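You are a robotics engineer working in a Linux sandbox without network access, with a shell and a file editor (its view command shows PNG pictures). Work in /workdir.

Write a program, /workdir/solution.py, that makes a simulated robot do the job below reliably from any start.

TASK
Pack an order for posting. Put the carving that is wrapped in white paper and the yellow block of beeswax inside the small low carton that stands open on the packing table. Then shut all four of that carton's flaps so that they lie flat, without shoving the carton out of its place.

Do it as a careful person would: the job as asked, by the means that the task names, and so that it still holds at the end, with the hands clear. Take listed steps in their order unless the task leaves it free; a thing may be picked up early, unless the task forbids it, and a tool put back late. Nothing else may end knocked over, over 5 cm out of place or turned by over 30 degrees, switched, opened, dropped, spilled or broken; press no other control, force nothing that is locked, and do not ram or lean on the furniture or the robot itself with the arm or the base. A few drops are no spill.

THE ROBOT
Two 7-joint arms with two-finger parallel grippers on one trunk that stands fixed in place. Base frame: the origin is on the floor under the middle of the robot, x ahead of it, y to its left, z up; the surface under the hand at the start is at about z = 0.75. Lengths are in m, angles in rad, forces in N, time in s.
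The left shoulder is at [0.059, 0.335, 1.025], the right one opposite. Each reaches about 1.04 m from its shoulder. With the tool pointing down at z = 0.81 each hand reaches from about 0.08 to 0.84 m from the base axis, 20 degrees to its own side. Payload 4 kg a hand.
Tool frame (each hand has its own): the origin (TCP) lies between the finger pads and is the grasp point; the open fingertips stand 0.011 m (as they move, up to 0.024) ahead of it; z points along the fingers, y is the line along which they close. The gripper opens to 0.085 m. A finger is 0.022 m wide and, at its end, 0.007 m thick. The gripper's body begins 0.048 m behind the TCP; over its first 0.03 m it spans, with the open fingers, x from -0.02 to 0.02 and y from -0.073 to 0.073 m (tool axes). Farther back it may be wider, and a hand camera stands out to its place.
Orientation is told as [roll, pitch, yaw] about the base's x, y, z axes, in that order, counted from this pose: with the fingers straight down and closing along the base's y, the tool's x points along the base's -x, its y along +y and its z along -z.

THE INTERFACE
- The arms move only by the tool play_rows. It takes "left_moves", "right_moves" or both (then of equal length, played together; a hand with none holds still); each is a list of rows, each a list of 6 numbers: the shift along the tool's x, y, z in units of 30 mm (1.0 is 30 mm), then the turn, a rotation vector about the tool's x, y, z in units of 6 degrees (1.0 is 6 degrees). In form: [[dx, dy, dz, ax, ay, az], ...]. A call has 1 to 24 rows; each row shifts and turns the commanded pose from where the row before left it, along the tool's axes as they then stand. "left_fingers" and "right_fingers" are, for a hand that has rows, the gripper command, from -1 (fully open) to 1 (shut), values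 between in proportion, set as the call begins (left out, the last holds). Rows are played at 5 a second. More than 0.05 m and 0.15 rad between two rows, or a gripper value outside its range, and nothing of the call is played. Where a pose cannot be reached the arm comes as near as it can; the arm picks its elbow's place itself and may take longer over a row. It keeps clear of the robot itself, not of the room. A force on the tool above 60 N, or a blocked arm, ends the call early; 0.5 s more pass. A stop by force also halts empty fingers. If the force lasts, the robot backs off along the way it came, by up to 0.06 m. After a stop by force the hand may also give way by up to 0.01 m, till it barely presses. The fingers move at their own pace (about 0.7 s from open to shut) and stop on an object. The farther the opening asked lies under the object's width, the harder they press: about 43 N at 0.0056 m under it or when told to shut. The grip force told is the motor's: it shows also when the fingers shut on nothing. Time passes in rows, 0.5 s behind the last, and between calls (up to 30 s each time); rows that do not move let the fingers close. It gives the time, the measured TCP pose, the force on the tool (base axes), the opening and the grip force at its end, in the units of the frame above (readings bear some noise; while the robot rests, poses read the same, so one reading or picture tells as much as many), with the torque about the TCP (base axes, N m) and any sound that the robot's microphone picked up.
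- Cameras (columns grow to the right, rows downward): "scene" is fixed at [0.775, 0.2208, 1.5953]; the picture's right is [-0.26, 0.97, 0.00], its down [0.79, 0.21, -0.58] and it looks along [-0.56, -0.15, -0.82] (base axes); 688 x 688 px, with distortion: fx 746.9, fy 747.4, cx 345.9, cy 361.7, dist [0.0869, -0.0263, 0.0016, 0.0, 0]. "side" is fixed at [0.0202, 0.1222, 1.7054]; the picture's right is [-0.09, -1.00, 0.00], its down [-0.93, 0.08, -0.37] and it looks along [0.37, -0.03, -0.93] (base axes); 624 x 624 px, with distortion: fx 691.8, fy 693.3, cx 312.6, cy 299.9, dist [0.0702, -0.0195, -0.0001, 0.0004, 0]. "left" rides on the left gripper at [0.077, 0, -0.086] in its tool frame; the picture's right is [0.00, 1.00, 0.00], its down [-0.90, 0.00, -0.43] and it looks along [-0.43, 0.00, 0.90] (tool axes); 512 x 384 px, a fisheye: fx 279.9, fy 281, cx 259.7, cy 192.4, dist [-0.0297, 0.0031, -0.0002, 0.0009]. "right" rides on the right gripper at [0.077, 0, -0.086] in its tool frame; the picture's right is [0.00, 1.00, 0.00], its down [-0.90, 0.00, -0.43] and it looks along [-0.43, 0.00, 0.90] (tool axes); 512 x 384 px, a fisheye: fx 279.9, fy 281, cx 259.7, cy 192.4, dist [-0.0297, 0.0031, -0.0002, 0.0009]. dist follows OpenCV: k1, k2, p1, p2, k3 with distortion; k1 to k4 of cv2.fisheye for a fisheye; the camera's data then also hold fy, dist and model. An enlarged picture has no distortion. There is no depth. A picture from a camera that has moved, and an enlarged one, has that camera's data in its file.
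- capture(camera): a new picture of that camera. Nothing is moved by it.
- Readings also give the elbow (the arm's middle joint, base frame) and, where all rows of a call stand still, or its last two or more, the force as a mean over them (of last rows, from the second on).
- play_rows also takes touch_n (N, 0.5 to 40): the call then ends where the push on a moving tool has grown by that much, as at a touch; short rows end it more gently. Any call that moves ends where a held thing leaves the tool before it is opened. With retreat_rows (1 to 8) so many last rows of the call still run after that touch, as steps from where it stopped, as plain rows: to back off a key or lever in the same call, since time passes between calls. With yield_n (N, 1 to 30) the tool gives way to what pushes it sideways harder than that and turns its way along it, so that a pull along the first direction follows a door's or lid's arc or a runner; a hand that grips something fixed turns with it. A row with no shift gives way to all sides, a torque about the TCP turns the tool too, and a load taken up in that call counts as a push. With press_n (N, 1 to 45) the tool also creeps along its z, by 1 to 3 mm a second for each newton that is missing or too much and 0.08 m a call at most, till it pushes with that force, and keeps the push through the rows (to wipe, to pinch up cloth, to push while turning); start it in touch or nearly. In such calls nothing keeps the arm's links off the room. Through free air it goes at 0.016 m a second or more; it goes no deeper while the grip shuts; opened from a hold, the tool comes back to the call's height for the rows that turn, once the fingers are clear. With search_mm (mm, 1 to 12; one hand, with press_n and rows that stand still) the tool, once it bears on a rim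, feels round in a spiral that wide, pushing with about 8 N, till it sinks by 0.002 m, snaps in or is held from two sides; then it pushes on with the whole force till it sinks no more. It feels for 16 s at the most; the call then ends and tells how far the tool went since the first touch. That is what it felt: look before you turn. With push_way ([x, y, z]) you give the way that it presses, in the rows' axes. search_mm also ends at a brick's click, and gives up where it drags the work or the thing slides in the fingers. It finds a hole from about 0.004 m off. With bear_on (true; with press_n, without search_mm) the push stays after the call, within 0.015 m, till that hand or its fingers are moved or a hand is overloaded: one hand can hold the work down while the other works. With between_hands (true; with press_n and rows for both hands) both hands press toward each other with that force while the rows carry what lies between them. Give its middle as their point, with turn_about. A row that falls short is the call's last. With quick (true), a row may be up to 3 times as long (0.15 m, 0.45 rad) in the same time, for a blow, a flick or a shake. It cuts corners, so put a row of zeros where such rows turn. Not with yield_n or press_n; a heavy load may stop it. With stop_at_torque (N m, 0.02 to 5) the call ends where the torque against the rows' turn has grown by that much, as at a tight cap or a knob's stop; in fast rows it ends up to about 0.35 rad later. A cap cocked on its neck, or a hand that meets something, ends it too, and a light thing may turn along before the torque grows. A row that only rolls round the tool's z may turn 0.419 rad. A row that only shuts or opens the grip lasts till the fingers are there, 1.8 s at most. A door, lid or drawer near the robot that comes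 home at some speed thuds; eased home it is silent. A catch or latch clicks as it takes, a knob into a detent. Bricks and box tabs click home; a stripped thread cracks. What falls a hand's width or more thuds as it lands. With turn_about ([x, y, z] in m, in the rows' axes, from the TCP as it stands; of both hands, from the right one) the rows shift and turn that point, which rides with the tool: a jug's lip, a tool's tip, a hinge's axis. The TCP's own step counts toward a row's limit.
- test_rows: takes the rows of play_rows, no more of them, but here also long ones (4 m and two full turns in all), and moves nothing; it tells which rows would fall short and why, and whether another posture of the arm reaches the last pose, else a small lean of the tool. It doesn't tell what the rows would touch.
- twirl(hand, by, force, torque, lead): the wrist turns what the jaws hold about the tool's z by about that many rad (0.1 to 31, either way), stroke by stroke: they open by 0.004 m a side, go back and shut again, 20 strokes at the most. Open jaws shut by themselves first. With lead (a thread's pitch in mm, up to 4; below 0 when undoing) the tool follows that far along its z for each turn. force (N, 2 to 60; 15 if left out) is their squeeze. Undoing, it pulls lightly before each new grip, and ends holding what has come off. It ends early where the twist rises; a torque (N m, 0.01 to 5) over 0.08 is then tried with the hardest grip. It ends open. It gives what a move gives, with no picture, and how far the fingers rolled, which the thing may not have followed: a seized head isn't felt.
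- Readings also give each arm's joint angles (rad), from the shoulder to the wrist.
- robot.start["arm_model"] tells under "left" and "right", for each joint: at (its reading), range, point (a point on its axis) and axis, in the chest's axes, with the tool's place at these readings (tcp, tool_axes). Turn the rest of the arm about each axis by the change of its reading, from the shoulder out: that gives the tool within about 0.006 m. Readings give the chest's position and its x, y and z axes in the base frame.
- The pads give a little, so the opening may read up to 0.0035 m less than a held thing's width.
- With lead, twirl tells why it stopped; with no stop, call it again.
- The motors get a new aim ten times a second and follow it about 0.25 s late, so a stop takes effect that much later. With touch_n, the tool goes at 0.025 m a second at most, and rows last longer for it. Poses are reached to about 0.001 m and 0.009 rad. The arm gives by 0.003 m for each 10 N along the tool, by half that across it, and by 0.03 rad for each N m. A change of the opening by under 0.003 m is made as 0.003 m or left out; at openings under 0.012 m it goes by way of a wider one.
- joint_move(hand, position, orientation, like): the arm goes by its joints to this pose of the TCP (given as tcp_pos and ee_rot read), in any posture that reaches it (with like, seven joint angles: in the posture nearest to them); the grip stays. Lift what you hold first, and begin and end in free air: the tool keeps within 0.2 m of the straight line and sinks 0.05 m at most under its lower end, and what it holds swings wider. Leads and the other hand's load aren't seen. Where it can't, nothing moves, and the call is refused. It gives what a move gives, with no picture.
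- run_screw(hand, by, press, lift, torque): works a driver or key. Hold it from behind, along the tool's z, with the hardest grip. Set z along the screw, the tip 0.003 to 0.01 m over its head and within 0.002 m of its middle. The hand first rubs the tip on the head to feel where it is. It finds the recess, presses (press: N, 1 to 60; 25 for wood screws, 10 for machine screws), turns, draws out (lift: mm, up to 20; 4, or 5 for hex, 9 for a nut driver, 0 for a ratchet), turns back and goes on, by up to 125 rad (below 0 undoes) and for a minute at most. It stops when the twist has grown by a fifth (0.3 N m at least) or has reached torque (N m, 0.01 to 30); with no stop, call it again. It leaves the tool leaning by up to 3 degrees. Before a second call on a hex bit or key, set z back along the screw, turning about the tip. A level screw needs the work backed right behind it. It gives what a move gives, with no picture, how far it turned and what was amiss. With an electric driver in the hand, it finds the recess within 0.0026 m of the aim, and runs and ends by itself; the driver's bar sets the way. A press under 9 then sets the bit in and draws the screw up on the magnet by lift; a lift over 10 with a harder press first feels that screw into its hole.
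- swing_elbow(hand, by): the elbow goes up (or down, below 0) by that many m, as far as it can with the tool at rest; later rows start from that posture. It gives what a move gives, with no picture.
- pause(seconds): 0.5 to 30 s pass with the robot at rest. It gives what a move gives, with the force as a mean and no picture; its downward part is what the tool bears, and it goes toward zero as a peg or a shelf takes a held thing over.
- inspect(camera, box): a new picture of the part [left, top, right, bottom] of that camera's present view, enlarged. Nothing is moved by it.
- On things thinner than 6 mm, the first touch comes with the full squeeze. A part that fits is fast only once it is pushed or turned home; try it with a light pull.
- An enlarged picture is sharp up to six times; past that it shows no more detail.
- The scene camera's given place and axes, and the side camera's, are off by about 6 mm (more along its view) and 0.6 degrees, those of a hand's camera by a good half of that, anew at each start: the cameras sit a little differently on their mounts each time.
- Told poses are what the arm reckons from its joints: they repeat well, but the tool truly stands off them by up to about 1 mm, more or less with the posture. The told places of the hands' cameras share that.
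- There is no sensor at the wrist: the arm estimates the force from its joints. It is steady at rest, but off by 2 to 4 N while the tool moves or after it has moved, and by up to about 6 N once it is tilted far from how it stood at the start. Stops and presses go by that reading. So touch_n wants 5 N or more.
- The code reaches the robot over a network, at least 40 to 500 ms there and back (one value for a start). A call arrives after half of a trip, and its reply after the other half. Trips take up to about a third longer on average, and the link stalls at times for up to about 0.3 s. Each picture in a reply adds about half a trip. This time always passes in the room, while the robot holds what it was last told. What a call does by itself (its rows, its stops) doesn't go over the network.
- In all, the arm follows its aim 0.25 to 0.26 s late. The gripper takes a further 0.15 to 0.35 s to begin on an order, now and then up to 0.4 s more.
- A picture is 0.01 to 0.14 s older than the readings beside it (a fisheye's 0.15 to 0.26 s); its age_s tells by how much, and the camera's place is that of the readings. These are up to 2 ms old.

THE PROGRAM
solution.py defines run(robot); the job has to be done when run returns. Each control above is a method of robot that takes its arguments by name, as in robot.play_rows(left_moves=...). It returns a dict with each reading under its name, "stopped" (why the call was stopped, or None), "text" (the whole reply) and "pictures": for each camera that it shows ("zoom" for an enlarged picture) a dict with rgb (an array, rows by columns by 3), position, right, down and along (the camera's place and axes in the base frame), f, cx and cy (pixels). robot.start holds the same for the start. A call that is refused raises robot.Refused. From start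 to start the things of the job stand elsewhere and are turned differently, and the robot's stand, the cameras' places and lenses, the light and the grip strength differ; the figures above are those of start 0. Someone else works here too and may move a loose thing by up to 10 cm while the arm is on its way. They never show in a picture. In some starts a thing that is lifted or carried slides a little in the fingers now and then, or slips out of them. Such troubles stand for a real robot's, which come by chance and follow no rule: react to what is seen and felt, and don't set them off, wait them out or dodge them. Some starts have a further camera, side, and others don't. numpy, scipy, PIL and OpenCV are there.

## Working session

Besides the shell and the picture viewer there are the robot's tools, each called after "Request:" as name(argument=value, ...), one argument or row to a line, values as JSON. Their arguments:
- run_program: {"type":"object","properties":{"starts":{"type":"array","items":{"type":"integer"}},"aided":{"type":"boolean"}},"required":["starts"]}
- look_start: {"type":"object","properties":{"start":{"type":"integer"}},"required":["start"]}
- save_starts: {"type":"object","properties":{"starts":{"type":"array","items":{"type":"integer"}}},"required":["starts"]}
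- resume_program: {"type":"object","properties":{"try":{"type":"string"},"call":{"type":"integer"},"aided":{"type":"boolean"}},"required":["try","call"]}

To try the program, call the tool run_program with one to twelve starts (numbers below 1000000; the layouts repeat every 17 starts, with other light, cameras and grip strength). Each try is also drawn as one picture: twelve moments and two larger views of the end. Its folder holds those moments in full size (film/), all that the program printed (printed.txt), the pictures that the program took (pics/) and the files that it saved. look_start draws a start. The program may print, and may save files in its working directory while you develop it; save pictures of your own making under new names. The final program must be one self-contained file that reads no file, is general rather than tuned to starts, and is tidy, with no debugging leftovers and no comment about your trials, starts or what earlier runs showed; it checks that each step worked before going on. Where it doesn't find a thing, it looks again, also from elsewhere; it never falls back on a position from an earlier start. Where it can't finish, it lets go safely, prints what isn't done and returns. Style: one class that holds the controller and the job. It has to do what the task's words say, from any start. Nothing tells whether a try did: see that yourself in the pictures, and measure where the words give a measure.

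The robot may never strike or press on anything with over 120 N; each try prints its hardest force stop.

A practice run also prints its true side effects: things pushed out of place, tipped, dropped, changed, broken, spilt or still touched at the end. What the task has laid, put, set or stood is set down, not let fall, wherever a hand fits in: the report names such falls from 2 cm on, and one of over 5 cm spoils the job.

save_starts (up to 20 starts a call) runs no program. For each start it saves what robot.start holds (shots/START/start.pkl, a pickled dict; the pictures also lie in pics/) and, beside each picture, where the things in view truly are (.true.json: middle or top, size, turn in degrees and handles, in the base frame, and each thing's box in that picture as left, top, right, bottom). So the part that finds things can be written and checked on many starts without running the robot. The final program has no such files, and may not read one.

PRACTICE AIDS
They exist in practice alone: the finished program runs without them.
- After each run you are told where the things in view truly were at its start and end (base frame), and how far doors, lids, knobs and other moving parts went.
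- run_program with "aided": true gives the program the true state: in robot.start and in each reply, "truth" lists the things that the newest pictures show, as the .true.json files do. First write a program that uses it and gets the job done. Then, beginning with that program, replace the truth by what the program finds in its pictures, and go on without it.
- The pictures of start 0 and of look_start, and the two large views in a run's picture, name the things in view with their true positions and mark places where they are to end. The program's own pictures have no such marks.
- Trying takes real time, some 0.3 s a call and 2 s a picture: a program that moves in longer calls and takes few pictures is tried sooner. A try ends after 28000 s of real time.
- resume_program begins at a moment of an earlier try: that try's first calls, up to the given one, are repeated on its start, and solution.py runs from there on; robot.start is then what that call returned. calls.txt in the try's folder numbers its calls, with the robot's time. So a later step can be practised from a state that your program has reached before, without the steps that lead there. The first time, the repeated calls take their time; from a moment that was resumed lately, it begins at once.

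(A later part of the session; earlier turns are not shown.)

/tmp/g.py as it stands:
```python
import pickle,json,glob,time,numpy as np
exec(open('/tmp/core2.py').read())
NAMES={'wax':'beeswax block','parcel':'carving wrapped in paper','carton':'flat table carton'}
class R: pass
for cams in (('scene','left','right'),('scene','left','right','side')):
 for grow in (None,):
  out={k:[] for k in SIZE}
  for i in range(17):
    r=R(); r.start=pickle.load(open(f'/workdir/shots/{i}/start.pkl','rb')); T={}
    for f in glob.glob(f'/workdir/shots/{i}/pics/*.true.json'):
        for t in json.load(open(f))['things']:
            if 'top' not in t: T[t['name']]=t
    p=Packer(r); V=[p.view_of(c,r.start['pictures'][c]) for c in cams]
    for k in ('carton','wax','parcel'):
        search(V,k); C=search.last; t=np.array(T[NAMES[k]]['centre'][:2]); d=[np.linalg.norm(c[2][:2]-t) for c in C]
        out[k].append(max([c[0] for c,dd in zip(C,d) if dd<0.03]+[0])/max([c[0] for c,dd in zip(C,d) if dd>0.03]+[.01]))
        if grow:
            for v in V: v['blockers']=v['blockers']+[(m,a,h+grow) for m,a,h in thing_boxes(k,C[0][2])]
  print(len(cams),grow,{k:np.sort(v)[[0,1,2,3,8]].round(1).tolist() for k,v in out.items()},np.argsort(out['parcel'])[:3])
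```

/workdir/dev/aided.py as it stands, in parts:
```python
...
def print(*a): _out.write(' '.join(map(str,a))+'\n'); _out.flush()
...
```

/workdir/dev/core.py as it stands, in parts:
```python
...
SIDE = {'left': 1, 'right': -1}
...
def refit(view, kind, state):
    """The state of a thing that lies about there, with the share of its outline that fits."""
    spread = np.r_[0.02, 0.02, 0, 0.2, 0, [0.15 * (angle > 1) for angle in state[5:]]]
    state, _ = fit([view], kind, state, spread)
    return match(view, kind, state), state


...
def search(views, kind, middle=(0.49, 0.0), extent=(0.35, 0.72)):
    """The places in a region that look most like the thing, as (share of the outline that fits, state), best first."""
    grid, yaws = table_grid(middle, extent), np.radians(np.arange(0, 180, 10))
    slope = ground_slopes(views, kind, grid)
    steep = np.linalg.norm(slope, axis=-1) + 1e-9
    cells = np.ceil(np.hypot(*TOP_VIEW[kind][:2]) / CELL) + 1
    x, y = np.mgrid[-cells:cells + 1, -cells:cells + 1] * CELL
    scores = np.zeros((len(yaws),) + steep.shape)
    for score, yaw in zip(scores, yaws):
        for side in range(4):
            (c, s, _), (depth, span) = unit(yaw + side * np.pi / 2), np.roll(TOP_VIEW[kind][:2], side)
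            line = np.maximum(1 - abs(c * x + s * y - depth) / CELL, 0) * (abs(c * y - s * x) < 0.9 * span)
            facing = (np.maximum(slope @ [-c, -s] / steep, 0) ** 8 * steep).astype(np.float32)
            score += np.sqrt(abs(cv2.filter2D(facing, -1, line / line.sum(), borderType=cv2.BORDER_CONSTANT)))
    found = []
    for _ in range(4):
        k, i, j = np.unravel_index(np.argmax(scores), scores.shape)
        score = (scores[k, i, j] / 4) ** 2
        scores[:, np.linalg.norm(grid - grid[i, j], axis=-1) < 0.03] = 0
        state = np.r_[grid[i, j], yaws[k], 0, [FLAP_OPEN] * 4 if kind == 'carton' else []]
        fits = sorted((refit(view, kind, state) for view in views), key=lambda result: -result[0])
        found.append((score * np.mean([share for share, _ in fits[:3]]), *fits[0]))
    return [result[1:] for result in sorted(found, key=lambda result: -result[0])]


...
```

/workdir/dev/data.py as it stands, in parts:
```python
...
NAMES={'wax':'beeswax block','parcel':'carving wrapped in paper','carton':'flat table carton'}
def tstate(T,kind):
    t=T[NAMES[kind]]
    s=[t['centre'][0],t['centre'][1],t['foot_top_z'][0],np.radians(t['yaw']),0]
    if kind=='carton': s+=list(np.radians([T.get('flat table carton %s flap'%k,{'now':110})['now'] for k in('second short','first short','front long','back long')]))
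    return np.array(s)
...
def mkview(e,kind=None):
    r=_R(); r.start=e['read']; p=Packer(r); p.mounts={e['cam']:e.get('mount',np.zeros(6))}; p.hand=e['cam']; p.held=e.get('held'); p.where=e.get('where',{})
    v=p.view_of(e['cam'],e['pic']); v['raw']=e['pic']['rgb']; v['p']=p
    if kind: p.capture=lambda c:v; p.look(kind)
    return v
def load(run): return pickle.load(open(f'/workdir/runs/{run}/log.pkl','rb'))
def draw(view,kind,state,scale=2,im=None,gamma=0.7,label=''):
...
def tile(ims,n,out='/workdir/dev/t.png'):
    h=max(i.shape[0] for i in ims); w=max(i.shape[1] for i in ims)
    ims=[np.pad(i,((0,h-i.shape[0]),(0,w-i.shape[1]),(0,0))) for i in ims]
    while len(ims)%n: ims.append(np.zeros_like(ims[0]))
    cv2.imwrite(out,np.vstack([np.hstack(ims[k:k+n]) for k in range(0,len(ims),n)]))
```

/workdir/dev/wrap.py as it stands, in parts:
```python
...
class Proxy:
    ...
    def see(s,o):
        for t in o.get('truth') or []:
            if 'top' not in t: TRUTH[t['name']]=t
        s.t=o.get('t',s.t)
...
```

Request:
run_program(
  starts=[8,7,9,10],
  aided=true,
)

```text
start 8: the program ran to its end; ended at 234 s after 106 calls; force stops 0; side effects: none; picture: runs/009_start8/film.png
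truly, at the start (base frame, m): carving wrapped in paper middle [0.423, -0.27, 0.766], turned 0.0 degrees; flat table carton top [0.405, -0.035, 0.753], turned -99.0 degrees; beeswax block middle [0.272, 0.368, 0.762], turned -67.0 degrees; flat table carton first short flap middle [0.421, 0.067, 0.841], turned to 110.0 degrees (shut 0.0, open 110.0); flat table carton second short flap middle [0.389, -0.137, 0.841], turned to 110.0 degrees (shut 0.0, open 110.0); flat table carton front long flap middle [0.347, -0.026, 0.846], turned to 110.0 degrees (shut 0.0, open 110.0); flat table carton back long flap middle [0.463, -0.044, 0.846], turned to 110.0 degrees (shut 0.0, open 110.0); tall table carton first short flap middle [0.62, 0.287, 0.894], turned to -0.0 degrees (shut 0.0, open 110.0); tall table carton back long flap middle [0.613, 0.342, 0.899], turned to -0.0 degrees (shut 0.0, open 110.0); tall table carton front long flap middle [0.669, 0.311, 0.899], turned to -0.0 degrees (shut 0.0, open 110.0); flat table carton middle [0.405, -0.035, 0.783], turned -99.0 degrees; tall table carton second short flap middle [0.662, 0.366, 0.894], turned to -0.0 degrees (shut 0.0, open 110.0); tall table carton middle [0.641, 0.326, 0.821], turned 62.0 degrees; dark red pen middle [0.627, 0.113, 0.757], turned 78.0 degrees
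truly, at the end (base frame, m): carving wrapped in paper middle [0.399, -0.064, 0.77], turned 82.0 degrees; flat table carton top [0.404, -0.035, 0.753], turned -99.0 degrees; beeswax block middle [0.413, 0.029, 0.766], turned -10.0 degrees; flat table carton first short flap middle [0.415, 0.035, 0.818], turned to -0.0 degrees (shut 0.0, open 110.0); flat table carton second short flap middle [0.393, -0.105, 0.818], turned to -0.0 degrees (shut 0.0, open 110.0); flat table carton front long flap middle [0.378, -0.031, 0.823], turned to -0.0 degrees (shut 0.0, open 110.0); flat table carton back long flap middle [0.43, -0.039, 0.823], turned to -0.0 degrees (shut 0.0, open 110.0); tall table carton back long flap middle [0.613, 0.342, 0.899], turned to -0.0 degrees (shut 0.0, open 110.0); tall table carton second short flap middle [0.662, 0.366, 0.894], turned to -0.0 degrees (shut 0.0, open 110.0); tall table carton first short flap middle [0.62, 0.287, 0.894], turned to -0.0 degrees (shut 0.0, open 110.0); tall table carton front long flap middle [0.669, 0.311, 0.899], turned to -0.0 degrees (shut 0.0, open 110.0); tall table carton middle [0.641, 0.326, 0.821], turned 62.0 degrees
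truly, parts that move: flat table carton first short flap turns from 0 (shut) to 110 (open) degrees: 110 at the start, -0 to 110 on the way, -0 at the end; flat table carton second short flap turns from 0 (shut) to 110 (open) degrees: 110 at the start, -0 to 110.1 on the way, -0 at the end; flat table carton front long flap turns from 0 (shut) to 110 (open) degrees: 110 at the start, -0 to 154.3 on the way, -0 at the end; flat table carton back long flap turns from 0 (shut) to 110 (open) degrees: 110 at the start, -0 to 154.7 on the way, -0 at the end; tall table carton first short flap turns from 0 (shut) to 110 (open) degrees: -0 at the start, -0 to -0 on the way, -0 at the end; tall table carton back long flap turns from 0 (shut) to 110 (open) degrees: -0 at the start, -0 to -0 on the way, -0 at the end; tall table carton front long flap turns from 0 (shut) to 110 (open) degrees: -0 at the start, -0 to -0 on the way, -0 at the end; tall table carton second short flap turns from 0 (shut) to 110 (open) degrees: -0 at the start, -0 to -0 on the way, -0 at the end
The beeswax and the carving are in the carton, and its four flaps are shut.

start 7: the program ran to its end; ended at 187 s after 84 calls; force stops 0; side effects: none; picture: runs/009_start7/film.png
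truly, at the start (base frame, m): carving wrapped in paper middle [0.444, -0.294, 0.766], turned -72.0 degrees; flat table carton top [0.363, 0.021, 0.753], turned 153.0 degrees; beeswax block middle [0.43, 0.238, 0.762], turned -97.0 degrees; flat table carton first short flap middle [0.455, -0.026, 0.841], turned to 110.0 degrees (shut 0.0, open 110.0); flat table carton second short flap middle [0.271, 0.068, 0.841], turned to 110.0 degrees (shut 0.0, open 110.0); flat table carton front long flap middle [0.39, 0.073, 0.846], turned to 110.0 degrees (shut 0.0, open 110.0); flat table carton back long flap middle [0.336, -0.031, 0.846], turned to 110.0 degrees (shut 0.0, open 110.0); tall table carton first short flap middle [0.67, 0.337, 0.894], turned to -0.0 degrees (shut 0.0, open 110.0); tall table carton back long flap middle [0.663, 0.392, 0.899], turned to -0.0 degrees (shut 0.0, open 110.0); tall table carton front long flap middle [0.719, 0.361, 0.899], turned to -0.0 degrees (shut 0.0, open 110.0); tall table carton second short flap middle [0.712, 0.416, 0.894], turned to -0.0 degrees (shut 0.0, open 110.0); tall table carton middle [0.691, 0.376, 0.821], turned 62.0 degrees; dark red pen middle [0.677, 0.163, 0.757], turned 78.0 degrees; flat table carton middle [0.363, 0.021, 0.783], turned 153.0 degrees
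truly, at the end (base frame, m): carving wrapped in paper middle [0.386, 0.01, 0.77], turned -27.0 degrees; flat table carton top [0.363, 0.021, 0.753], turned 153.0 degrees; beeswax block middle [0.305, 0.051, 0.766], turned -116.0 degrees; flat table carton first short flap middle [0.427, -0.011, 0.818], turned to -0.0 degrees (shut 0.0, open 110.0); flat table carton second short flap middle [0.3, 0.054, 0.818], turned to -0.0 degrees (shut 0.0, open 110.0); flat table carton front long flap middle [0.375, 0.044, 0.823], turned to -0.0 degrees (shut 0.0, open 110.0); flat table carton back long flap middle [0.351, -0.002, 0.823], turned to -0.0 degrees (shut 0.0, open 110.0); tall table carton back long flap middle [0.663, 0.392, 0.899], turned to -0.0 degrees (shut 0.0, open 110.0); tall table carton second short flap middle [0.712, 0.416, 0.894], turned to -0.0 degrees (shut 0.0, open 110.0); tall table carton first short flap middle [0.67, 0.337, 0.894], turned to -0.0 degrees (shut 0.0, open 110.0); tall table carton front long flap middle [0.719, 0.361, 0.899], turned to -0.0 degrees (shut 0.0, open 110.0); tall table carton middle [0.691, 0.376, 0.821], turned 62.0 degrees
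truly, parts that move: flat table carton first short flap turns from 0 (shut) to 110 (open) degrees: 110 at the start, -0 to 110 on the way, -0 at the end; flat table carton second short flap turns from 0 (shut) to 110 (open) degrees: 110 at the start, -0 to 110 on the way, -0 at the end; flat table carton front long flap turns from 0 (shut) to 110 (open) degrees: 110 at the start, -0 to 153.7 on the way, -0 at the end; flat table carton back long flap turns from 0 (shut) to 110 (open) degrees: 110 at the start, -0 to 149.9 on the way, -0 at the end; tall table carton first short flap turns from 0 (shut) to 110 (open) degrees: -0 at the start, -0 to -0 on the way, -0 at the end; tall table carton back long flap turns from 0 (shut) to 110 (open) degrees: -0 at the start, -0 to -0 on the way, -0 at the end; tall table carton front long flap turns from 0 (shut) to 110 (open) degrees: -0 at the start, -0 to -0 on the way, -0 at the end; tall table carton second short flap turns from 0 (shut) to 110 (open) degrees: -0 at the start, -0 to -0 on the way, -0 at the end
The beeswax and the carving are in the carton, and its four flaps are shut.

start 9: the program ran to its end; ended at 187 s after 84 calls; force stops 0; side effects: none; picture: runs/009_start9/film.png
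truly, at the start (base frame, m): carving wrapped in paper middle [0.396, -0.323, 0.766], turned 27.0 degrees; flat table carton top [0.373, -0.079, 0.753], turned -14.0 degrees; beeswax block middle [0.364, 0.305, 0.762], turned 124.0 degrees; flat table carton first short flap middle [0.273, -0.054, 0.841], turned to 110.0 degrees (shut 0.0, open 110.0); flat table carton second short flap middle [0.473, -0.104, 0.841], turned to 110.0 degrees (shut 0.0, open 110.0); flat table carton front long flap middle [0.359, -0.135, 0.846], turned to 110.0 degrees (shut 0.0, open 110.0); flat table carton back long flap middle [0.387, -0.022, 0.846], turned to 110.0 degrees (shut 0.0, open 110.0); tall table carton first short flap middle [0.67, 0.287, 0.894], turned to -0.0 degrees (shut 0.0, open 110.0); pale pink wrapping sheet middle [0.732, -0.43, 0.755], its own corners [[0.853, -0.498, 0.751], [0.843, -0.342, 0.763], [0.613, -0.361, 0.758], [0.623, -0.515, 0.756]], 100% lying open; pale pink wrapping sheet middle [0.754, -0.46, 0.764], its own corners [[0.819, -0.585, 0.764], [0.845, -0.356, 0.776], [0.688, -0.338, 0.781], [0.663, -0.565, 0.75]], 100% lying open; tall table carton back long flap middle [0.663, 0.342, 0.899], turned to -0.0 degrees (shut 0.0, open 110.0); tall table carton front long flap middle [0.719, 0.311, 0.899], turned to -0.0 degrees (shut 0.0, open 110.0); flat table carton middle [0.373, -0.079, 0.783], turned -14.0 degrees; pale pink wrapping sheet middle [0.816, -0.462, 0.753], its own corners [[0.888, -0.581, 0.75], [0.896, -0.351, 0.767], [0.743, -0.343, 0.75], [0.734, -0.574, 0.75]], 100% lying open; tall table carton second short flap middle [0.712, 0.366, 0.894], turned to -0.0 degrees (shut 0.0, open 110.0); dark red pen middle [0.677,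 0.113, 0.757], turned 78.0 degrees
truly, at the end (base frame, m): carving wrapped in paper middle [0.397, -0.085, 0.77], turned -14.0 degrees; flat table carton top [0.373, -0.079, 0.753], turned -14.0 degrees; beeswax block middle [0.309, -0.063, 0.766], turned 77.0 degrees; flat table carton first short flap middle [0.304, -0.062, 0.818], turned to -0.0 degrees (shut 0.0, open 110.0); flat table carton second short flap middle [0.442, -0.096, 0.818], turned to -0.0 degrees (shut 0.0, open 110.0); flat table carton front long flap middle [0.367, -0.104, 0.823], turned to -0.0 degrees (shut 0.0, open 110.0); flat table carton back long flap middle [0.379, -0.054, 0.823], turned to -0.0 degrees (shut 0.0, open 110.0); tall table carton back long flap middle [0.663, 0.342, 0.899], turned to -0.0 degrees (shut 0.0, open 110.0); tall table carton second short flap middle [0.712, 0.366, 0.894], turned to -0.0 degrees (shut 0.0, open 110.0); tall table carton first short flap middle [0.67, 0.287, 0.894], turned to -0.0 degrees (shut 0.0, open 110.0); tall table carton front long flap middle [0.719, 0.311, 0.899], turned to -0.0 degrees (shut 0.0, open 110.0)
truly, parts that move: flat table carton first short flap turns from 0 (shut) to 110 (open) degrees: 110 at the start, -0 to 110 on the way, -0 at the end; flat table carton second short flap turns from 0 (shut) to 110 (open) degrees: 110 at the start, -0 to 110 on the way, -0 at the end; flat table carton front long flap turns from 0 (shut) to 110 (open) degrees: 110 at the start, -0 to 149.6 on the way, -0 at the end; flat table carton back long flap turns from 0 (shut) to 110 (open) degrees: 110 at the start, -0 to 150.3 on the way, -0 at the end; tall table carton first short flap turns from 0 (shut) to 110 (open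) degrees: -0 at the start, -0 to -0 on the way, -0 at the end; tall table carton back long flap turns from 0 (shut) to 110 (open) degrees: -0 at the start, -0 to -0 on the way, -0 at the end; tall table carton front long flap turns from 0 (shut) to 110 (open) degrees: -0 at the start, -0 to -0 on the way, -0 at the end; tall table carton second short flap turns from 0 (shut) to 110 (open) degrees: -0 at the start, -0 to -0 on the way, -0 at the end
The beeswax and the carving are in the carton, and its four flaps are shut.

start 10: the program ran to its end; ended at 185 s after 84 calls; force stops 0; side effects: none; picture: runs/009_start10/film.png
truly, at the start (base frame, m): carving wrapped in paper middle [0.516, -0.259, 0.766], turned 53.0 degrees; flat table carton top [0.368, -0.104, 0.753], turned -90.0 degrees; beeswax block middle [0.308, 0.333, 0.762], turned 73.0 degrees; flat table carton first short flap middle [0.367, -0.001, 0.841], turned to 110.0 degrees (shut 0.0, open 110.0); flat table carton second short flap middle [0.369, -0.207, 0.841], turned to 110.0 degrees (shut 0.0, open 110.0); flat table carton front long flap middle [0.31, -0.104, 0.846], turned to 110.0 degrees (shut 0.0, open 110.0); flat table carton back long flap middle [0.426, -0.104, 0.846], turned to 110.0 degrees (shut 0.0, open 110.0); flat table carton middle [0.368, -0.104, 0.783], turned -90.0 degrees; tall table carton first short flap middle [0.67, 0.337, 0.894], turned to -0.0 degrees (shut 0.0, open 110.0); tall table carton back long flap middle [0.663, 0.392, 0.899], turned to -0.0 degrees (shut 0.0, open 110.0); dark red pen middle [0.677, 0.163, 0.757], turned 78.0 degrees; pale pink wrapping sheet middle [0.732, -0.38, 0.755], its own corners [[0.853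, -0.448, 0.751], [0.843, -0.292, 0.763], [0.613, -0.311, 0.758], [0.623, -0.465, 0.756]], 100% lying open; tall table carton front long flap middle [0.719, 0.361, 0.899], turned to -0.0 degrees (shut 0.0, open 110.0); pale pink wrapping sheet middle [0.754, -0.41, 0.764], its own corners [[0.819, -0.535, 0.764], [0.845, -0.306, 0.776], [0.688, -0.288, 0.781], [0.663, -0.515, 0.75]], 100% lying open
truly, at the end (base frame, m): carving wrapped in paper middle [0.371, -0.128, 0.77], turned 90.0 degrees; flat table carton top [0.369, -0.104, 0.753], turned -89.0 degrees; beeswax block middle [0.368, -0.037, 0.766], turned 1.0 degrees; flat table carton first short flap middle [0.368, -0.033, 0.818], turned to -0.0 degrees (shut 0.0, open 110.0); flat table carton second short flap middle [0.37, -0.175, 0.818], turned to -0.0 degrees (shut 0.0, open 110.0); flat table carton front long flap middle [0.343, -0.104, 0.823], turned to -0.0 degrees (shut 0.0, open 110.0); flat table carton back long flap middle [0.395, -0.103, 0.823], turned to -0.0 degrees (shut 0.0, open 110.0); tall table carton back long flap middle [0.663, 0.392, 0.899], turned to -0.0 degrees (shut 0.0, open 110.0); tall table carton second short flap middle [0.712, 0.416, 0.894], turned to -0.0 degrees (shut 0.0, open 110.0); tall table carton first short flap middle [0.67, 0.337, 0.894], turned to -0.0 degrees (shut 0.0, open 110.0); tall table carton front long flap middle [0.719, 0.361, 0.899], turned to -0.0 degrees (shut 0.0, open 110.0); tall table carton middle [0.691, 0.376, 0.821], turned 62.0 degrees
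truly, parts that move: flat table carton first short flap turns from 0 (shut) to 110 (open) degrees: 110 at the start, -0 to 110 on the way, -0 at the end; flat table carton second short flap turns from 0 (shut) to 110 (open) degrees: 110 at the start, -0 to 110 on the way, -0 at the end; flat table carton front long flap turns from 0 (shut) to 110 (open) degrees: 110 at the start, -0 to 147.1 on the way, -0 at the end; flat table carton back long flap turns from 0 (shut) to 110 (open) degrees: 110 at the start, -0 to 155.4 on the way, -0 at the end; tall table carton first short flap turns from 0 (shut) to 110 (open) degrees: -0 at the start, -0 to -0 on the way, -0 at the end; tall table carton back long flap turns from 0 (shut) to 110 (open) degrees: -0 at the start, -0 to -0 on the way, -0 at the end; tall table carton front long flap turns from 0 (shut) to 110 (open) degrees: -0 at the start, -0 to -0 on the way, -0 at the end; tall table carton second short flap turns from 0 (shut) to 110 (open) degrees: -0 at the start, -0 to -0 on the way, -0 at the end
The beeswax and the carving are in the carton, and its four flaps are shut.
```

```bash
cd /workdir; cut -c1-190 runs/009_start8/notes.txt; cat > dev/brief.py <<'E'
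import sys,re
for d in sys.argv[1:]:
    t=open(d+'/notes.txt').read().split('\n'); out=[]
    for l in t:
        m=re.search(r"recognise \['(\w)\w+'\] \w+ -> (\w)\w+ #(\d+) share ([\d.]+) err \[(.*?)\] (\S+)",l)
        if m:
            e=[float(x) for x in m[5].split()]; out.append(f"{m[1]}{'' if m[2]=='T' else '!'+m[3]}:{m[4][1:] if m[4]<'1' else '1'}/{(e[0]**2+e[1]**2)**.5:.0f}")
        elif 'MOVE' in l: out.append('<'+re.sub(r'\s+',' ',l)[:95]+'>') if 'force on the tool' not in l else out.append('T')
        elif ' fold ' in l: out.append('f'+l.split('h ')[-1]+('' if 'True' in l else '!'))
        elif ' pick ' in l: out.append('PICK'+('' if '-> True' in l else '!')+' q1='+re.search(r'q \[(.*?),',l)[1][:5])
        elif 'make_room' in l: out.append('room'+re.sub(r'\s+',' ',l.split('None')[-1]))
        elif 'measure_grip' in l: out.append('grip'+re.sub(r'\s+',' ',re.search(r'err \[.*?\]',l)[0][3:]))
        elif re.search('set_aside|drag_clear|free_spot',l): out.append(l.split()[2])
    print(d[5:],' '.join(out))
E
python3 dev/brief.py runs/009_start{7,9,10}
```

```text
  8  29.6   recognise ['carton'] left -> True #7 share 0.93 err [-0.6 -1.2  0. ] 0.4 tilt 0 flaps [112. 110. 110. 110.] true [110. 110. 110. 110.]
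  8  29.6  measure_carton [] left -> None err [-1.  -0.5  0. ] 0.4 tilt 0 flaps [111. 110. 110. 111.] true [110. 110. 110. 110.] mount [ 0.8  0.4  0.1  1.3  0.1 -0.1]
 10  33.3   recognise ['wax'] left -> True #8 share 1.00 err [-0.8 -0.7  0. ] 0.4 tilt 0
 10  33.3  locate ['wax'] left -> None 
 10  33.3   choose_grasp ['wax'] left -> (np.float64(0.0), np.float64(1.9799482474975723)) 
 14  40.9   recognise ['wax'] left -> True #9 share 1.00 err [-0.5  0.   0. ] 0.4 tilt 0
 17  48.3   MOVE short [0.271, 0.368, 0.935] [ 0.1  0.6 -9.1] stopped in row 4 (left hand): the held t [1.0, 0.5, 0.0] 
 19  51.0  pick ['wax'] left -> False None w 0.0403 q [-1.138, 0.18, -1.068, 2.187, 0.162, 1.045, 1.126]
 21  54.2    recognise ['carton'] left -> True #10 share 0.92 err [-1.1 -0.7  0. ] 0.6 tilt 0 flaps [112. 110. 110. 109.] true [110. 110. 110. 110.]
 21  54.2   locate ['carton'] left -> None 
 21  54.2  measure_carton [] left -> None err [-1.1 -0.7  0. ] 0.6 tilt 0 flaps [112. 110. 110. 109.] true [110. 110. 110. 110.] mount [ 0.8  0.4  0.1  1.3  0.1 -0.1]
 23  57.7   recognise ['wax'] left -> True #11 share 1.00 err [-0.3 -1.4  0. ] -0.2 tilt 0
 23  57.7  locate ['wax'] left -> None 
 23  57.7   choose_grasp ['wax'] left -> (np.float64(0.0), np.float64(1.9164541821843708)) 
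 27  65.6   recognise ['wax'] left -> True #12 share 1.00 err [-0.4 -0.5  0. ] -0.4 tilt 0
 30  73.6  pick ['wax'] left -> True ('wax', np.float64(0.0), np.float64(0.026000000000000023)) w 0.0519 q [-1.134, 0.201, -1.082, 2.183, 0.171, 1.077, 1.176]
 32  76.9   measure_grip [] left -> None #13 held [ 0.7 25.2] err [ 0.6 -0.1  5.9] -0.4 tilt 8 carton 0.88 err [-1.  -0.9  0. ] 0.4 tilt 0 flaps [112. 110. 110. 109.] true [110. 110. 110. 11
 36  87.7   set_down [] left -> None 
 36  87.7  put_in ['wax'] left -> None 
 38  88.8   recognise ['wax'] left -> True #14 share 0.89 err [-0.6 -0.4 -1. ] 0.2 tilt 0
 38  88.8  locate ['wax'] left -> None 
 47 104.3    recognise ['wax'] left -> True #15 share 0.87 err [-0.7 -1.  -1. ] -0.8 tilt 0
 47 104.3   locate ['wax'] left -> None 
 47 104.3  make_room [] left -> None [64.6 38.8]
 52 119.6   recognise ['carton'] right -> True #17 share 0.89 err [-1.   4.7  0. ] 0.6 tilt 0 flaps [106. 109. 109. 108.] true [110. 110. 110. 110.]
 52 119.6  measure_carton [] right -> None err [-1.6  2.   0. ] 0.5 tilt 0 flaps [109. 110. 109. 110.] true [110. 110. 110. 110.] mount [ 1.5 -0.  -3.2  0.7  1.3  0.3]
 54 122.2   recognise ['parcel'] right -> True #18 share 1.00 err [-0.4  1.8  0. ] -0.0 tilt 0
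 54 122.2  locate ['parcel'] right -> None 
 54 122.2   choose_grasp ['parcel'] right -> (np.float64(0.0), np.float64(3.1408590515680546)) 
 58 129.8   recognise ['parcel'] right -> False #19 share 0.52 err [-4.3 -1.4  0. ] 6.8 tilt 0
 58 129.8  pick ['parcel'] right -> False None w 0.0719 q [-0.258, 0.527, -0.581, 2.044, 0.443, 0.695, -0.609]
 61 134.9    recognise ['carton'] right -> True #20 share 0.95 err [-1.5  1.7  0. ] 0.4 tilt 0 flaps [110. 111. 109. 110.] true [110. 110. 110. 110.]
 61 134.9   locate ['carton'] right -> None 
 61 134.9  measure_carton [] right -> None err [-1.5  1.7  0. ] 0.4 tilt 0 flaps [110. 111. 109. 110.] true [110. 110. 110. 110.] mount [ 1.5 -0.  -3.2  0.7  1.3  0.3]
 63 138.4   recognise ['parcel'] right -> True #21 share 1.00 err [-0.5  2.1  0. ] 0.6 tilt 0
 63 138.4  locate ['parcel'] right -> None 
 63 138.4   choose_grasp ['parcel'] right -> (np.float64(0.0), np.float64(3.029110264357484)) 
 67 145.6   recognise ['parcel'] right -> True #22 share 0.92 err [-0.1  1.7  0. ] 0.7 tilt 0
 70 152.9  pick ['parcel'] right -> True ('parcel', np.float64(0.0), np.float64(0.03500000000000003)) w 0.0499 q [-0.627, 0.269, -0.73, 2.025, 0.223, 0.927, -0.332]
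 72 156.0   measure_grip [] right -> None #23 held [-2.3 35.8] err [ 0.1  2.4 -1. ] 0.4 tilt 0 carton 0.79 err [-1.5  1.8  0. ] 0.4 tilt 0 flaps [110. 111. 109. 110.] true [110. 110. 110. 11
 76 166.1   set_down [] right -> None 
 76 166.1  put_in ['parcel'] right -> None 
 78 167.2   recognise ['parcel'] right -> True #24 share 0.66 err [-2.1  1.3 -1. ] -0.4 tilt 0
 78 167.2  locate ['parcel'] right -> None 
 81 170.8     recognise ['carton'] right -> True #25 share 0.93 err [-1.7  1.9  0. ] 0.2 tilt 0 flaps [109. 113. 150. 149.] true [110.  110.  154.1 154.6]
 81 170.8    locate ['carton'] right -> None 
 81 170.8   measure_carton [] right -> None err [-1.7  1.9  0. ] 0.2 tilt 0 flaps [109. 113. 150. 149.] true [110.  110.  154.1 154.6] mount [ 1.5 -0.  -3.2  0.7  1.3  0.3]
 85 182.2    MOVE short [0.413, 0.036, 0.837] [-0.2  1.   7. ] stopped in row 5 (right hand): the force [-1.2, -1.5, 0.8] 
 85 182.2   fold [0] right -> True h 2.0
 90 194.9    MOVE short [0.392, -0.102, 0.837] [-0.3 -0.4  7.1] stopped in row 4 (right hand): the force [0.6, -1.1, 2.5] 
 90 194.9   fold [1] right -> True h 2.1
 97 211.7    MOVE short [0.423, -0.037, 0.842] [ 0.5 -0.1  6.9] stopped in row 5 (right hand): the force [-0.9, -1.8, 1.7] 
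 97 211.7   fold [2] right -> True h 1.9
102 226.0    MOVE short [0.381, -0.03, 0.842] [0.3 0.3 6.7] stopped in row 5 (right hand): the force [-0.3, -0.8, 0.7] 
102 226.0   fold [3] right -> True h 1.7
105 228.8  shut_flaps [] right -> None err [-1.7  0.9  0. ] 0.1 tilt 0 flaps [ 1. -1.  2.  2.] true [-0. -0. -0. -0.]
009_start7 c:.95/7 w:1/1 w:1/2 PICK q1=-0.50 grip [-0.6 -1.3 1.6] w:.87/1 w:.92/1 room [65.5 40.1] c:.98/2 p:1/2 p:.96/2 PICK q1=0.298 grip [0.2 0. 0.3] p:.80/2 c:.94/3 < 63 136.7 MOVE short [0.302, 0.056, 0.837] [-0.2 0.4 6.9] stopped in row 5 (right hand): the fo> f1.9 < 68 149.2 MOVE short [0.426, -0.009, 0.837] [ 1. -0. 7.1] stopped in row 5 (right hand): the fo> f2.1 < 75 165.7 MOVE short [0.373, 0.042, 0.842] [0.2 0. 7. ] stopped in row 5 (right hand): the forc> f2.0 < 80 179.7 MOVE short [0.354, 0.005, 0.842] [0.5 0.2 6.7] stopped in row 5 (right hand): the for> f1.7
009_start9 c:.94/7 w:1/2 w:1/1 PICK q1=-0.79 grip [-0.6 -1.6 0.2] w:.88/2 w:.89/2 room [65.7 40.4] c:.96/3 p:1/1 p:.91/2 PICK q1=-0.44 grip [ 0.2 -0.1 1.2] p:.81/2 c:.93/1 < 63 137.4 MOVE short [0.304, -0.062, 0.837] [-0.9 0.7 6.6] stopped in row 4 (right hand): the f> f1.6 < 68 149.8 MOVE short [0.44, -0.096, 0.837] [0.3 0.1 6.4] stopped in row 5 (right hand): the for> f1.4 < 75 166.0 MOVE short [0.377, -0.058, 0.842] [-0.1 0.3 6.3] stopped in row 5 (right hand): the f> f1.3 < 80 179.9 MOVE short [0.367, -0.099, 0.842] [ 0.1 -0.3 6.4] stopped in row 4 (right hand): the > f1.4
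009_start10 c:.82/4 w:.97/1 w:.99/2 PICK q1=-1.18 grip [ 0.1 -0.6 0.5] w:.86/1 w:.82/1 room [66.7 41.4] c:.98/5 p:1/4 p:.94/4 PICK q1=-0.08 grip [1.5 0.8 0.7] p:.92/4 c:.92/4 < 63 136.5 MOVE short [0.372, -0.034, 0.837] [0.1 0.7 6.8] stopped in row 5 (right hand): the fo> f1.8 < 68 148.3 MOVE short [0.374, -0.174, 0.837] [ 0.7 -0.2 6.9] stopped in row 4 (right hand): the > f1.9 < 75 164.0 MOVE short [0.394, -0.104, 0.842] [0.2 0.4 6.8] stopped in row 5 (right hand): the fo> f1.8 < 80 177.3 MOVE short [0.352, -0.104, 0.842] [-0. 0.1 6.8] stopped in row 4 (right hand): the fo> f1.8
```

```bash
cd /workdir; sed -i "s/if 'force on the tool' not in l else out.append('T')/if 'hand): the force' not in l else out.append('T')/" dev/brief.py; cat > dev/see.py <<'E'
import sys; sys.path.insert(0,'/workdir/dev')
from data import *
# see.py run:n:kind ...
ims=[]
for a in sys.argv[1:]:
    run,n,k=a.split(':'); e=load(run)[int(n)]; v=mkview(e,k)
    s=tstate(e['truth'],k) if e['truth'] else e['where'][k]
    if k!='carton' or 1: sh,s=refit(v,k,s)
    ims.append(draw(v,k,s,scale=1.4,label=a[4:]))
tile(ims,2)
E
python3 dev/see.py 009_start8:24:parcel 009_start8:19:parcel 009_start7:16:parcel 009_start10:7:carton; grep -n "recognise \['parcel" runs/009_start7/notes.txt | cut -c1-80
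```

```text
18: 41  93.9   recognise ['parcel'] right -> True #15 share 1.00 err [1.3 1.3 0.
21: 45 101.3   recognise ['parcel'] right -> True #16 share 0.96 err [1.  1.5 0.
26: 56 122.5   recognise ['parcel'] right -> True #18 share 0.80 err [ 0.8  2.3 
```

View /workdir/dev/t.png

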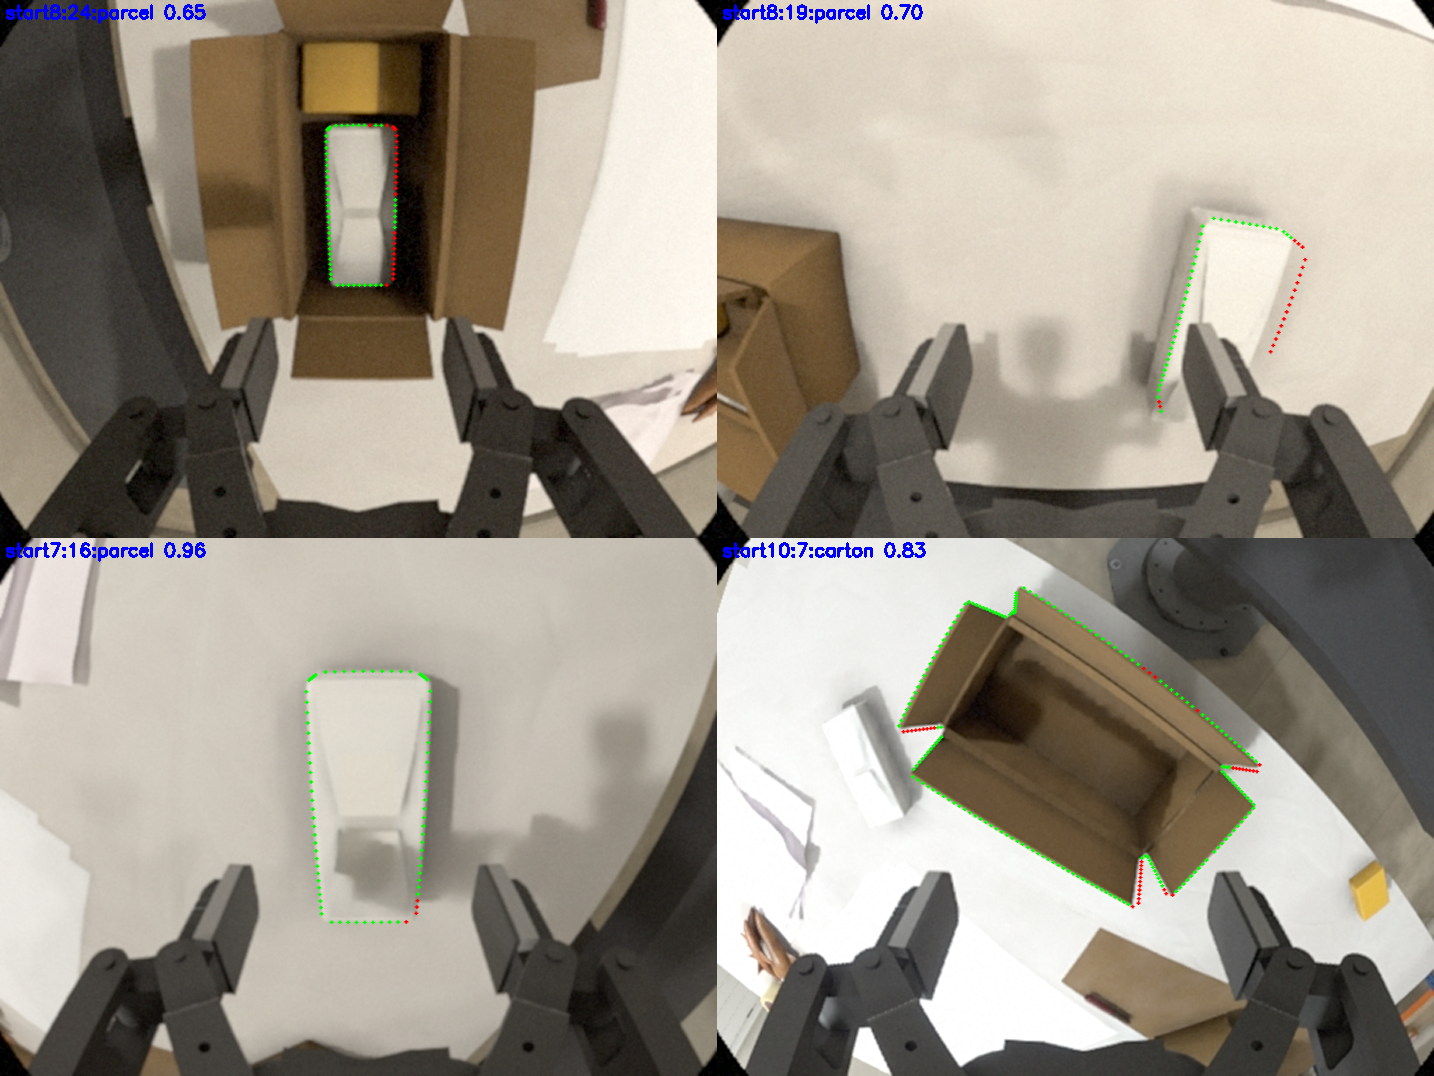

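```bash
cd /workdir; cat > /tmp/w.py <<'E'
import sys; sys.path.insert(0,'/workdir/dev')
from data import *
V=[]
for run in ('009_start8','009_start7','009_start9','009_start10','008_start15'):
    L=load(run)
    for n,e in enumerate(L):
        if 'locate_parcel' in e['tag'] or (run[:3]=='008' and n==18):
            v=mkview(e,'parcel'); V.append((run[4:],n,v,tstate(e['truth'],'parcel')))
def ev(name,mask):
    out=[]
    for run,n,v,T in V:
        r,g,b=cv2.split(v['rgb']); y=(r-b)/(r+b+0.08)
        v['colours']['parcel']=cv2.dilate(mask(b,y).astype(np.float32),np.ones((3,3)))
        sh,s=refit(v,'parcel',T+[0.004,-0.003,0,0.05,0]); out.append(sh)
    print(name,np.array(out))
print([(r,n,float(T[2])) for r,n,v,T in V])
for bl in (.25,.18,.12):
  for br in (.15,.2):
    ev((bl,br),lambda b,y:(y<br)&(b>bl))
E
python3 /tmp/w.py
```

```text
[('start8', 18, 0.75), ('start8', 21, 0.75), ('start8', 24, 0.754), ('start7', 15, 0.75), ('start7', 18, 0.754), ('start9', 15, 0.75), ('start9', 18, 0.754), ('start10', 15, 0.75), ('start10', 18, 0.754), ('start15', 18, 0.754)]
(0.25, 0.15) [1.   1.   0.65 1.   0.79 1.   0.83 1.   0.92 0.93]
(0.25, 0.2) [1.   1.   0.65 1.   0.79 1.   0.83 1.   0.92 0.93]
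(0.18, 0.15) [1.   1.   0.86 1.   0.86 1.   0.84 1.   0.94 0.95]
(0.18, 0.2) [1.   1.   0.86 1.   0.86 1.   0.84 1.   0.94 0.95]
(0.12, 0.15) [1.   1.   0.96 1.   0.88 1.   0.91 1.   1.   0.99]
(0.12, 0.2) [1.   1.   0.96 1.   0.88 1.   0.91 1.   1.   0.99]
```

```bash
cd /workdir; sed -i "s/(brown < 0.15) \& (blue > 0.25)/(brown < 0.15) \& (blue > 0.12)/" dev/core.py; sed "s/^    return \[result\[1:\] for result in sorted(found, key=lambda result: -result\[0\])\]/    search.last=sorted(found,key=lambda r:-r[0]); return [r[1:] for r in search.last]/" dev/core.py > /tmp/core2.py; python3 /tmp/g.py; cat > /tmp/w.py <<'E'
import sys; sys.path.insert(0,'/workdir/dev')
from data import *
R=[]
for run in ('009_start8','009_start7','009_start9','009_start10'):
    L=load(run)
    for n,e in enumerate(L):
        if e['cam'] not in SIDE or n<4 or n>19 or 'carton' not in e['where']: continue
        tcp=np.array(e['read'][e['cam']+'_tcp_pos'])
        for k in ('parcel','wax','carton'):
            if NAMES[k] not in e['truth']: continue
            v=mkview(e,k); T=tstate(e['truth'],k)
            for sh,s in search([v],k,tcp[:2],(0.3,0.3)):
                if np.linalg.norm(s[:2]-T[:2])>0.05: R.append((k,round(sh,2),run[4:],n,s[:2].round(2).tolist()))
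for k in ('parcel','wax','carton'):
    print(k,[r[1:] for r in sorted([r for r in R if r[0]==k],key=lambda r:-r[1])[:8]])
E
python3 /tmp/w.py
```

```text
3 None {'wax': [6.2, 9.6, 15.4, 20.7, 36.9], 'parcel': [0.9, 1.4, 1.5, 1.7, 2.4], 'carton': [3.5, 4.2, 4.4, 4.7, 7.2]} [5 4 1]
4 None {'wax': [15.9, 28.2, 32.7, 32.7, 50.4], 'parcel': [1.2, 1.4, 1.6, 2.1, 2.7], 'carton': [4.4, 6.0, 6.2, 7.0, 8.3]} [ 5  4 13]
parcel [(0.88, 'start10', 17, [0.25, -0.12]), (0.79, 'start8', 17, [0.26, -0.01]), (0.76, 'start8', 8, [0.11, 0.52]), (0.74, 'start10', 6, [0.64, -0.37]), (0.7, 'start7', 15, [0.64, -0.37]), (0.66, 'start7', 10, [0.23, 0.16]), (0.65, 'start9', 13, [0.07, -0.34]), (0.65, 'start10', 19, [0.65, -0.38])]
wax [(0.94, 'start10', 11, [0.32, -0.07]), (0.86, 'start7', 6, [0.47, -0.03]), (0.79, 'start8', 16, [0.46, 0.02]), (0.7, 'start7', 12, [0.52, -0.05]), (0.64, 'start7', 11, [0.51, -0.04]), (0.63, 'start10', 12, [0.32, -0.04]), (0.59, 'start7', 6, [0.47, -0.01]), (0.51, 'start7', 10, [0.46, 0.21])]
carton [(0.72, 'start8', 13, [0.37, 0.02]), (0.69, 'start9', 10, [0.34, -0.03]), (0.65, 'start8', 18, [0.35, -0.07]), (0.62, 'start7', 10, [0.41, 0.04]), (0.62, 'start10', 12, [0.32, -0.06]), (0.61, 'start10', 10, [0.41, -0.14]), (0.6, 'start8', 15, [0.37, 0.02]), (0.5, 'start10', 11, [0.32, -0.06])]
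```

```bash
cd /workdir; cat > /tmp/w.py <<'E'
import sys; sys.path.insert(0,'/workdir/dev')
from data import *
ims=[]
for run,n,k,xy in (('10',17,'parcel',[.25,-.12]),('8',8,'parcel',[.11,.52]),('7',15,'parcel',[.64,-.37]),('7',10,'parcel',[.23,.16]),('10',11,'wax',[.32,-.07]),('7',6,'wax',[.47,-.03]),('7',12,'wax',[.52,-.05]),('8',13,'carton',[.37,.02]),('8',18,'carton',[.35,-.07])):
    e=load('009_start'+run)[n]; v=mkview(e,k); tcp=np.array(e['read'][e['cam']+'_tcp_pos'])
    sh,s=min(search([v],k,tcp[:2],(0.3,0.3)),key=lambda r:np.linalg.norm(r[1][:2]-xy))
    ims.append(draw(v,k,s,scale=1,label=f'{run} {n} {k}'))
tile(ims,3)
E
python3 /tmp/w.py
```

```text
(no output)
```

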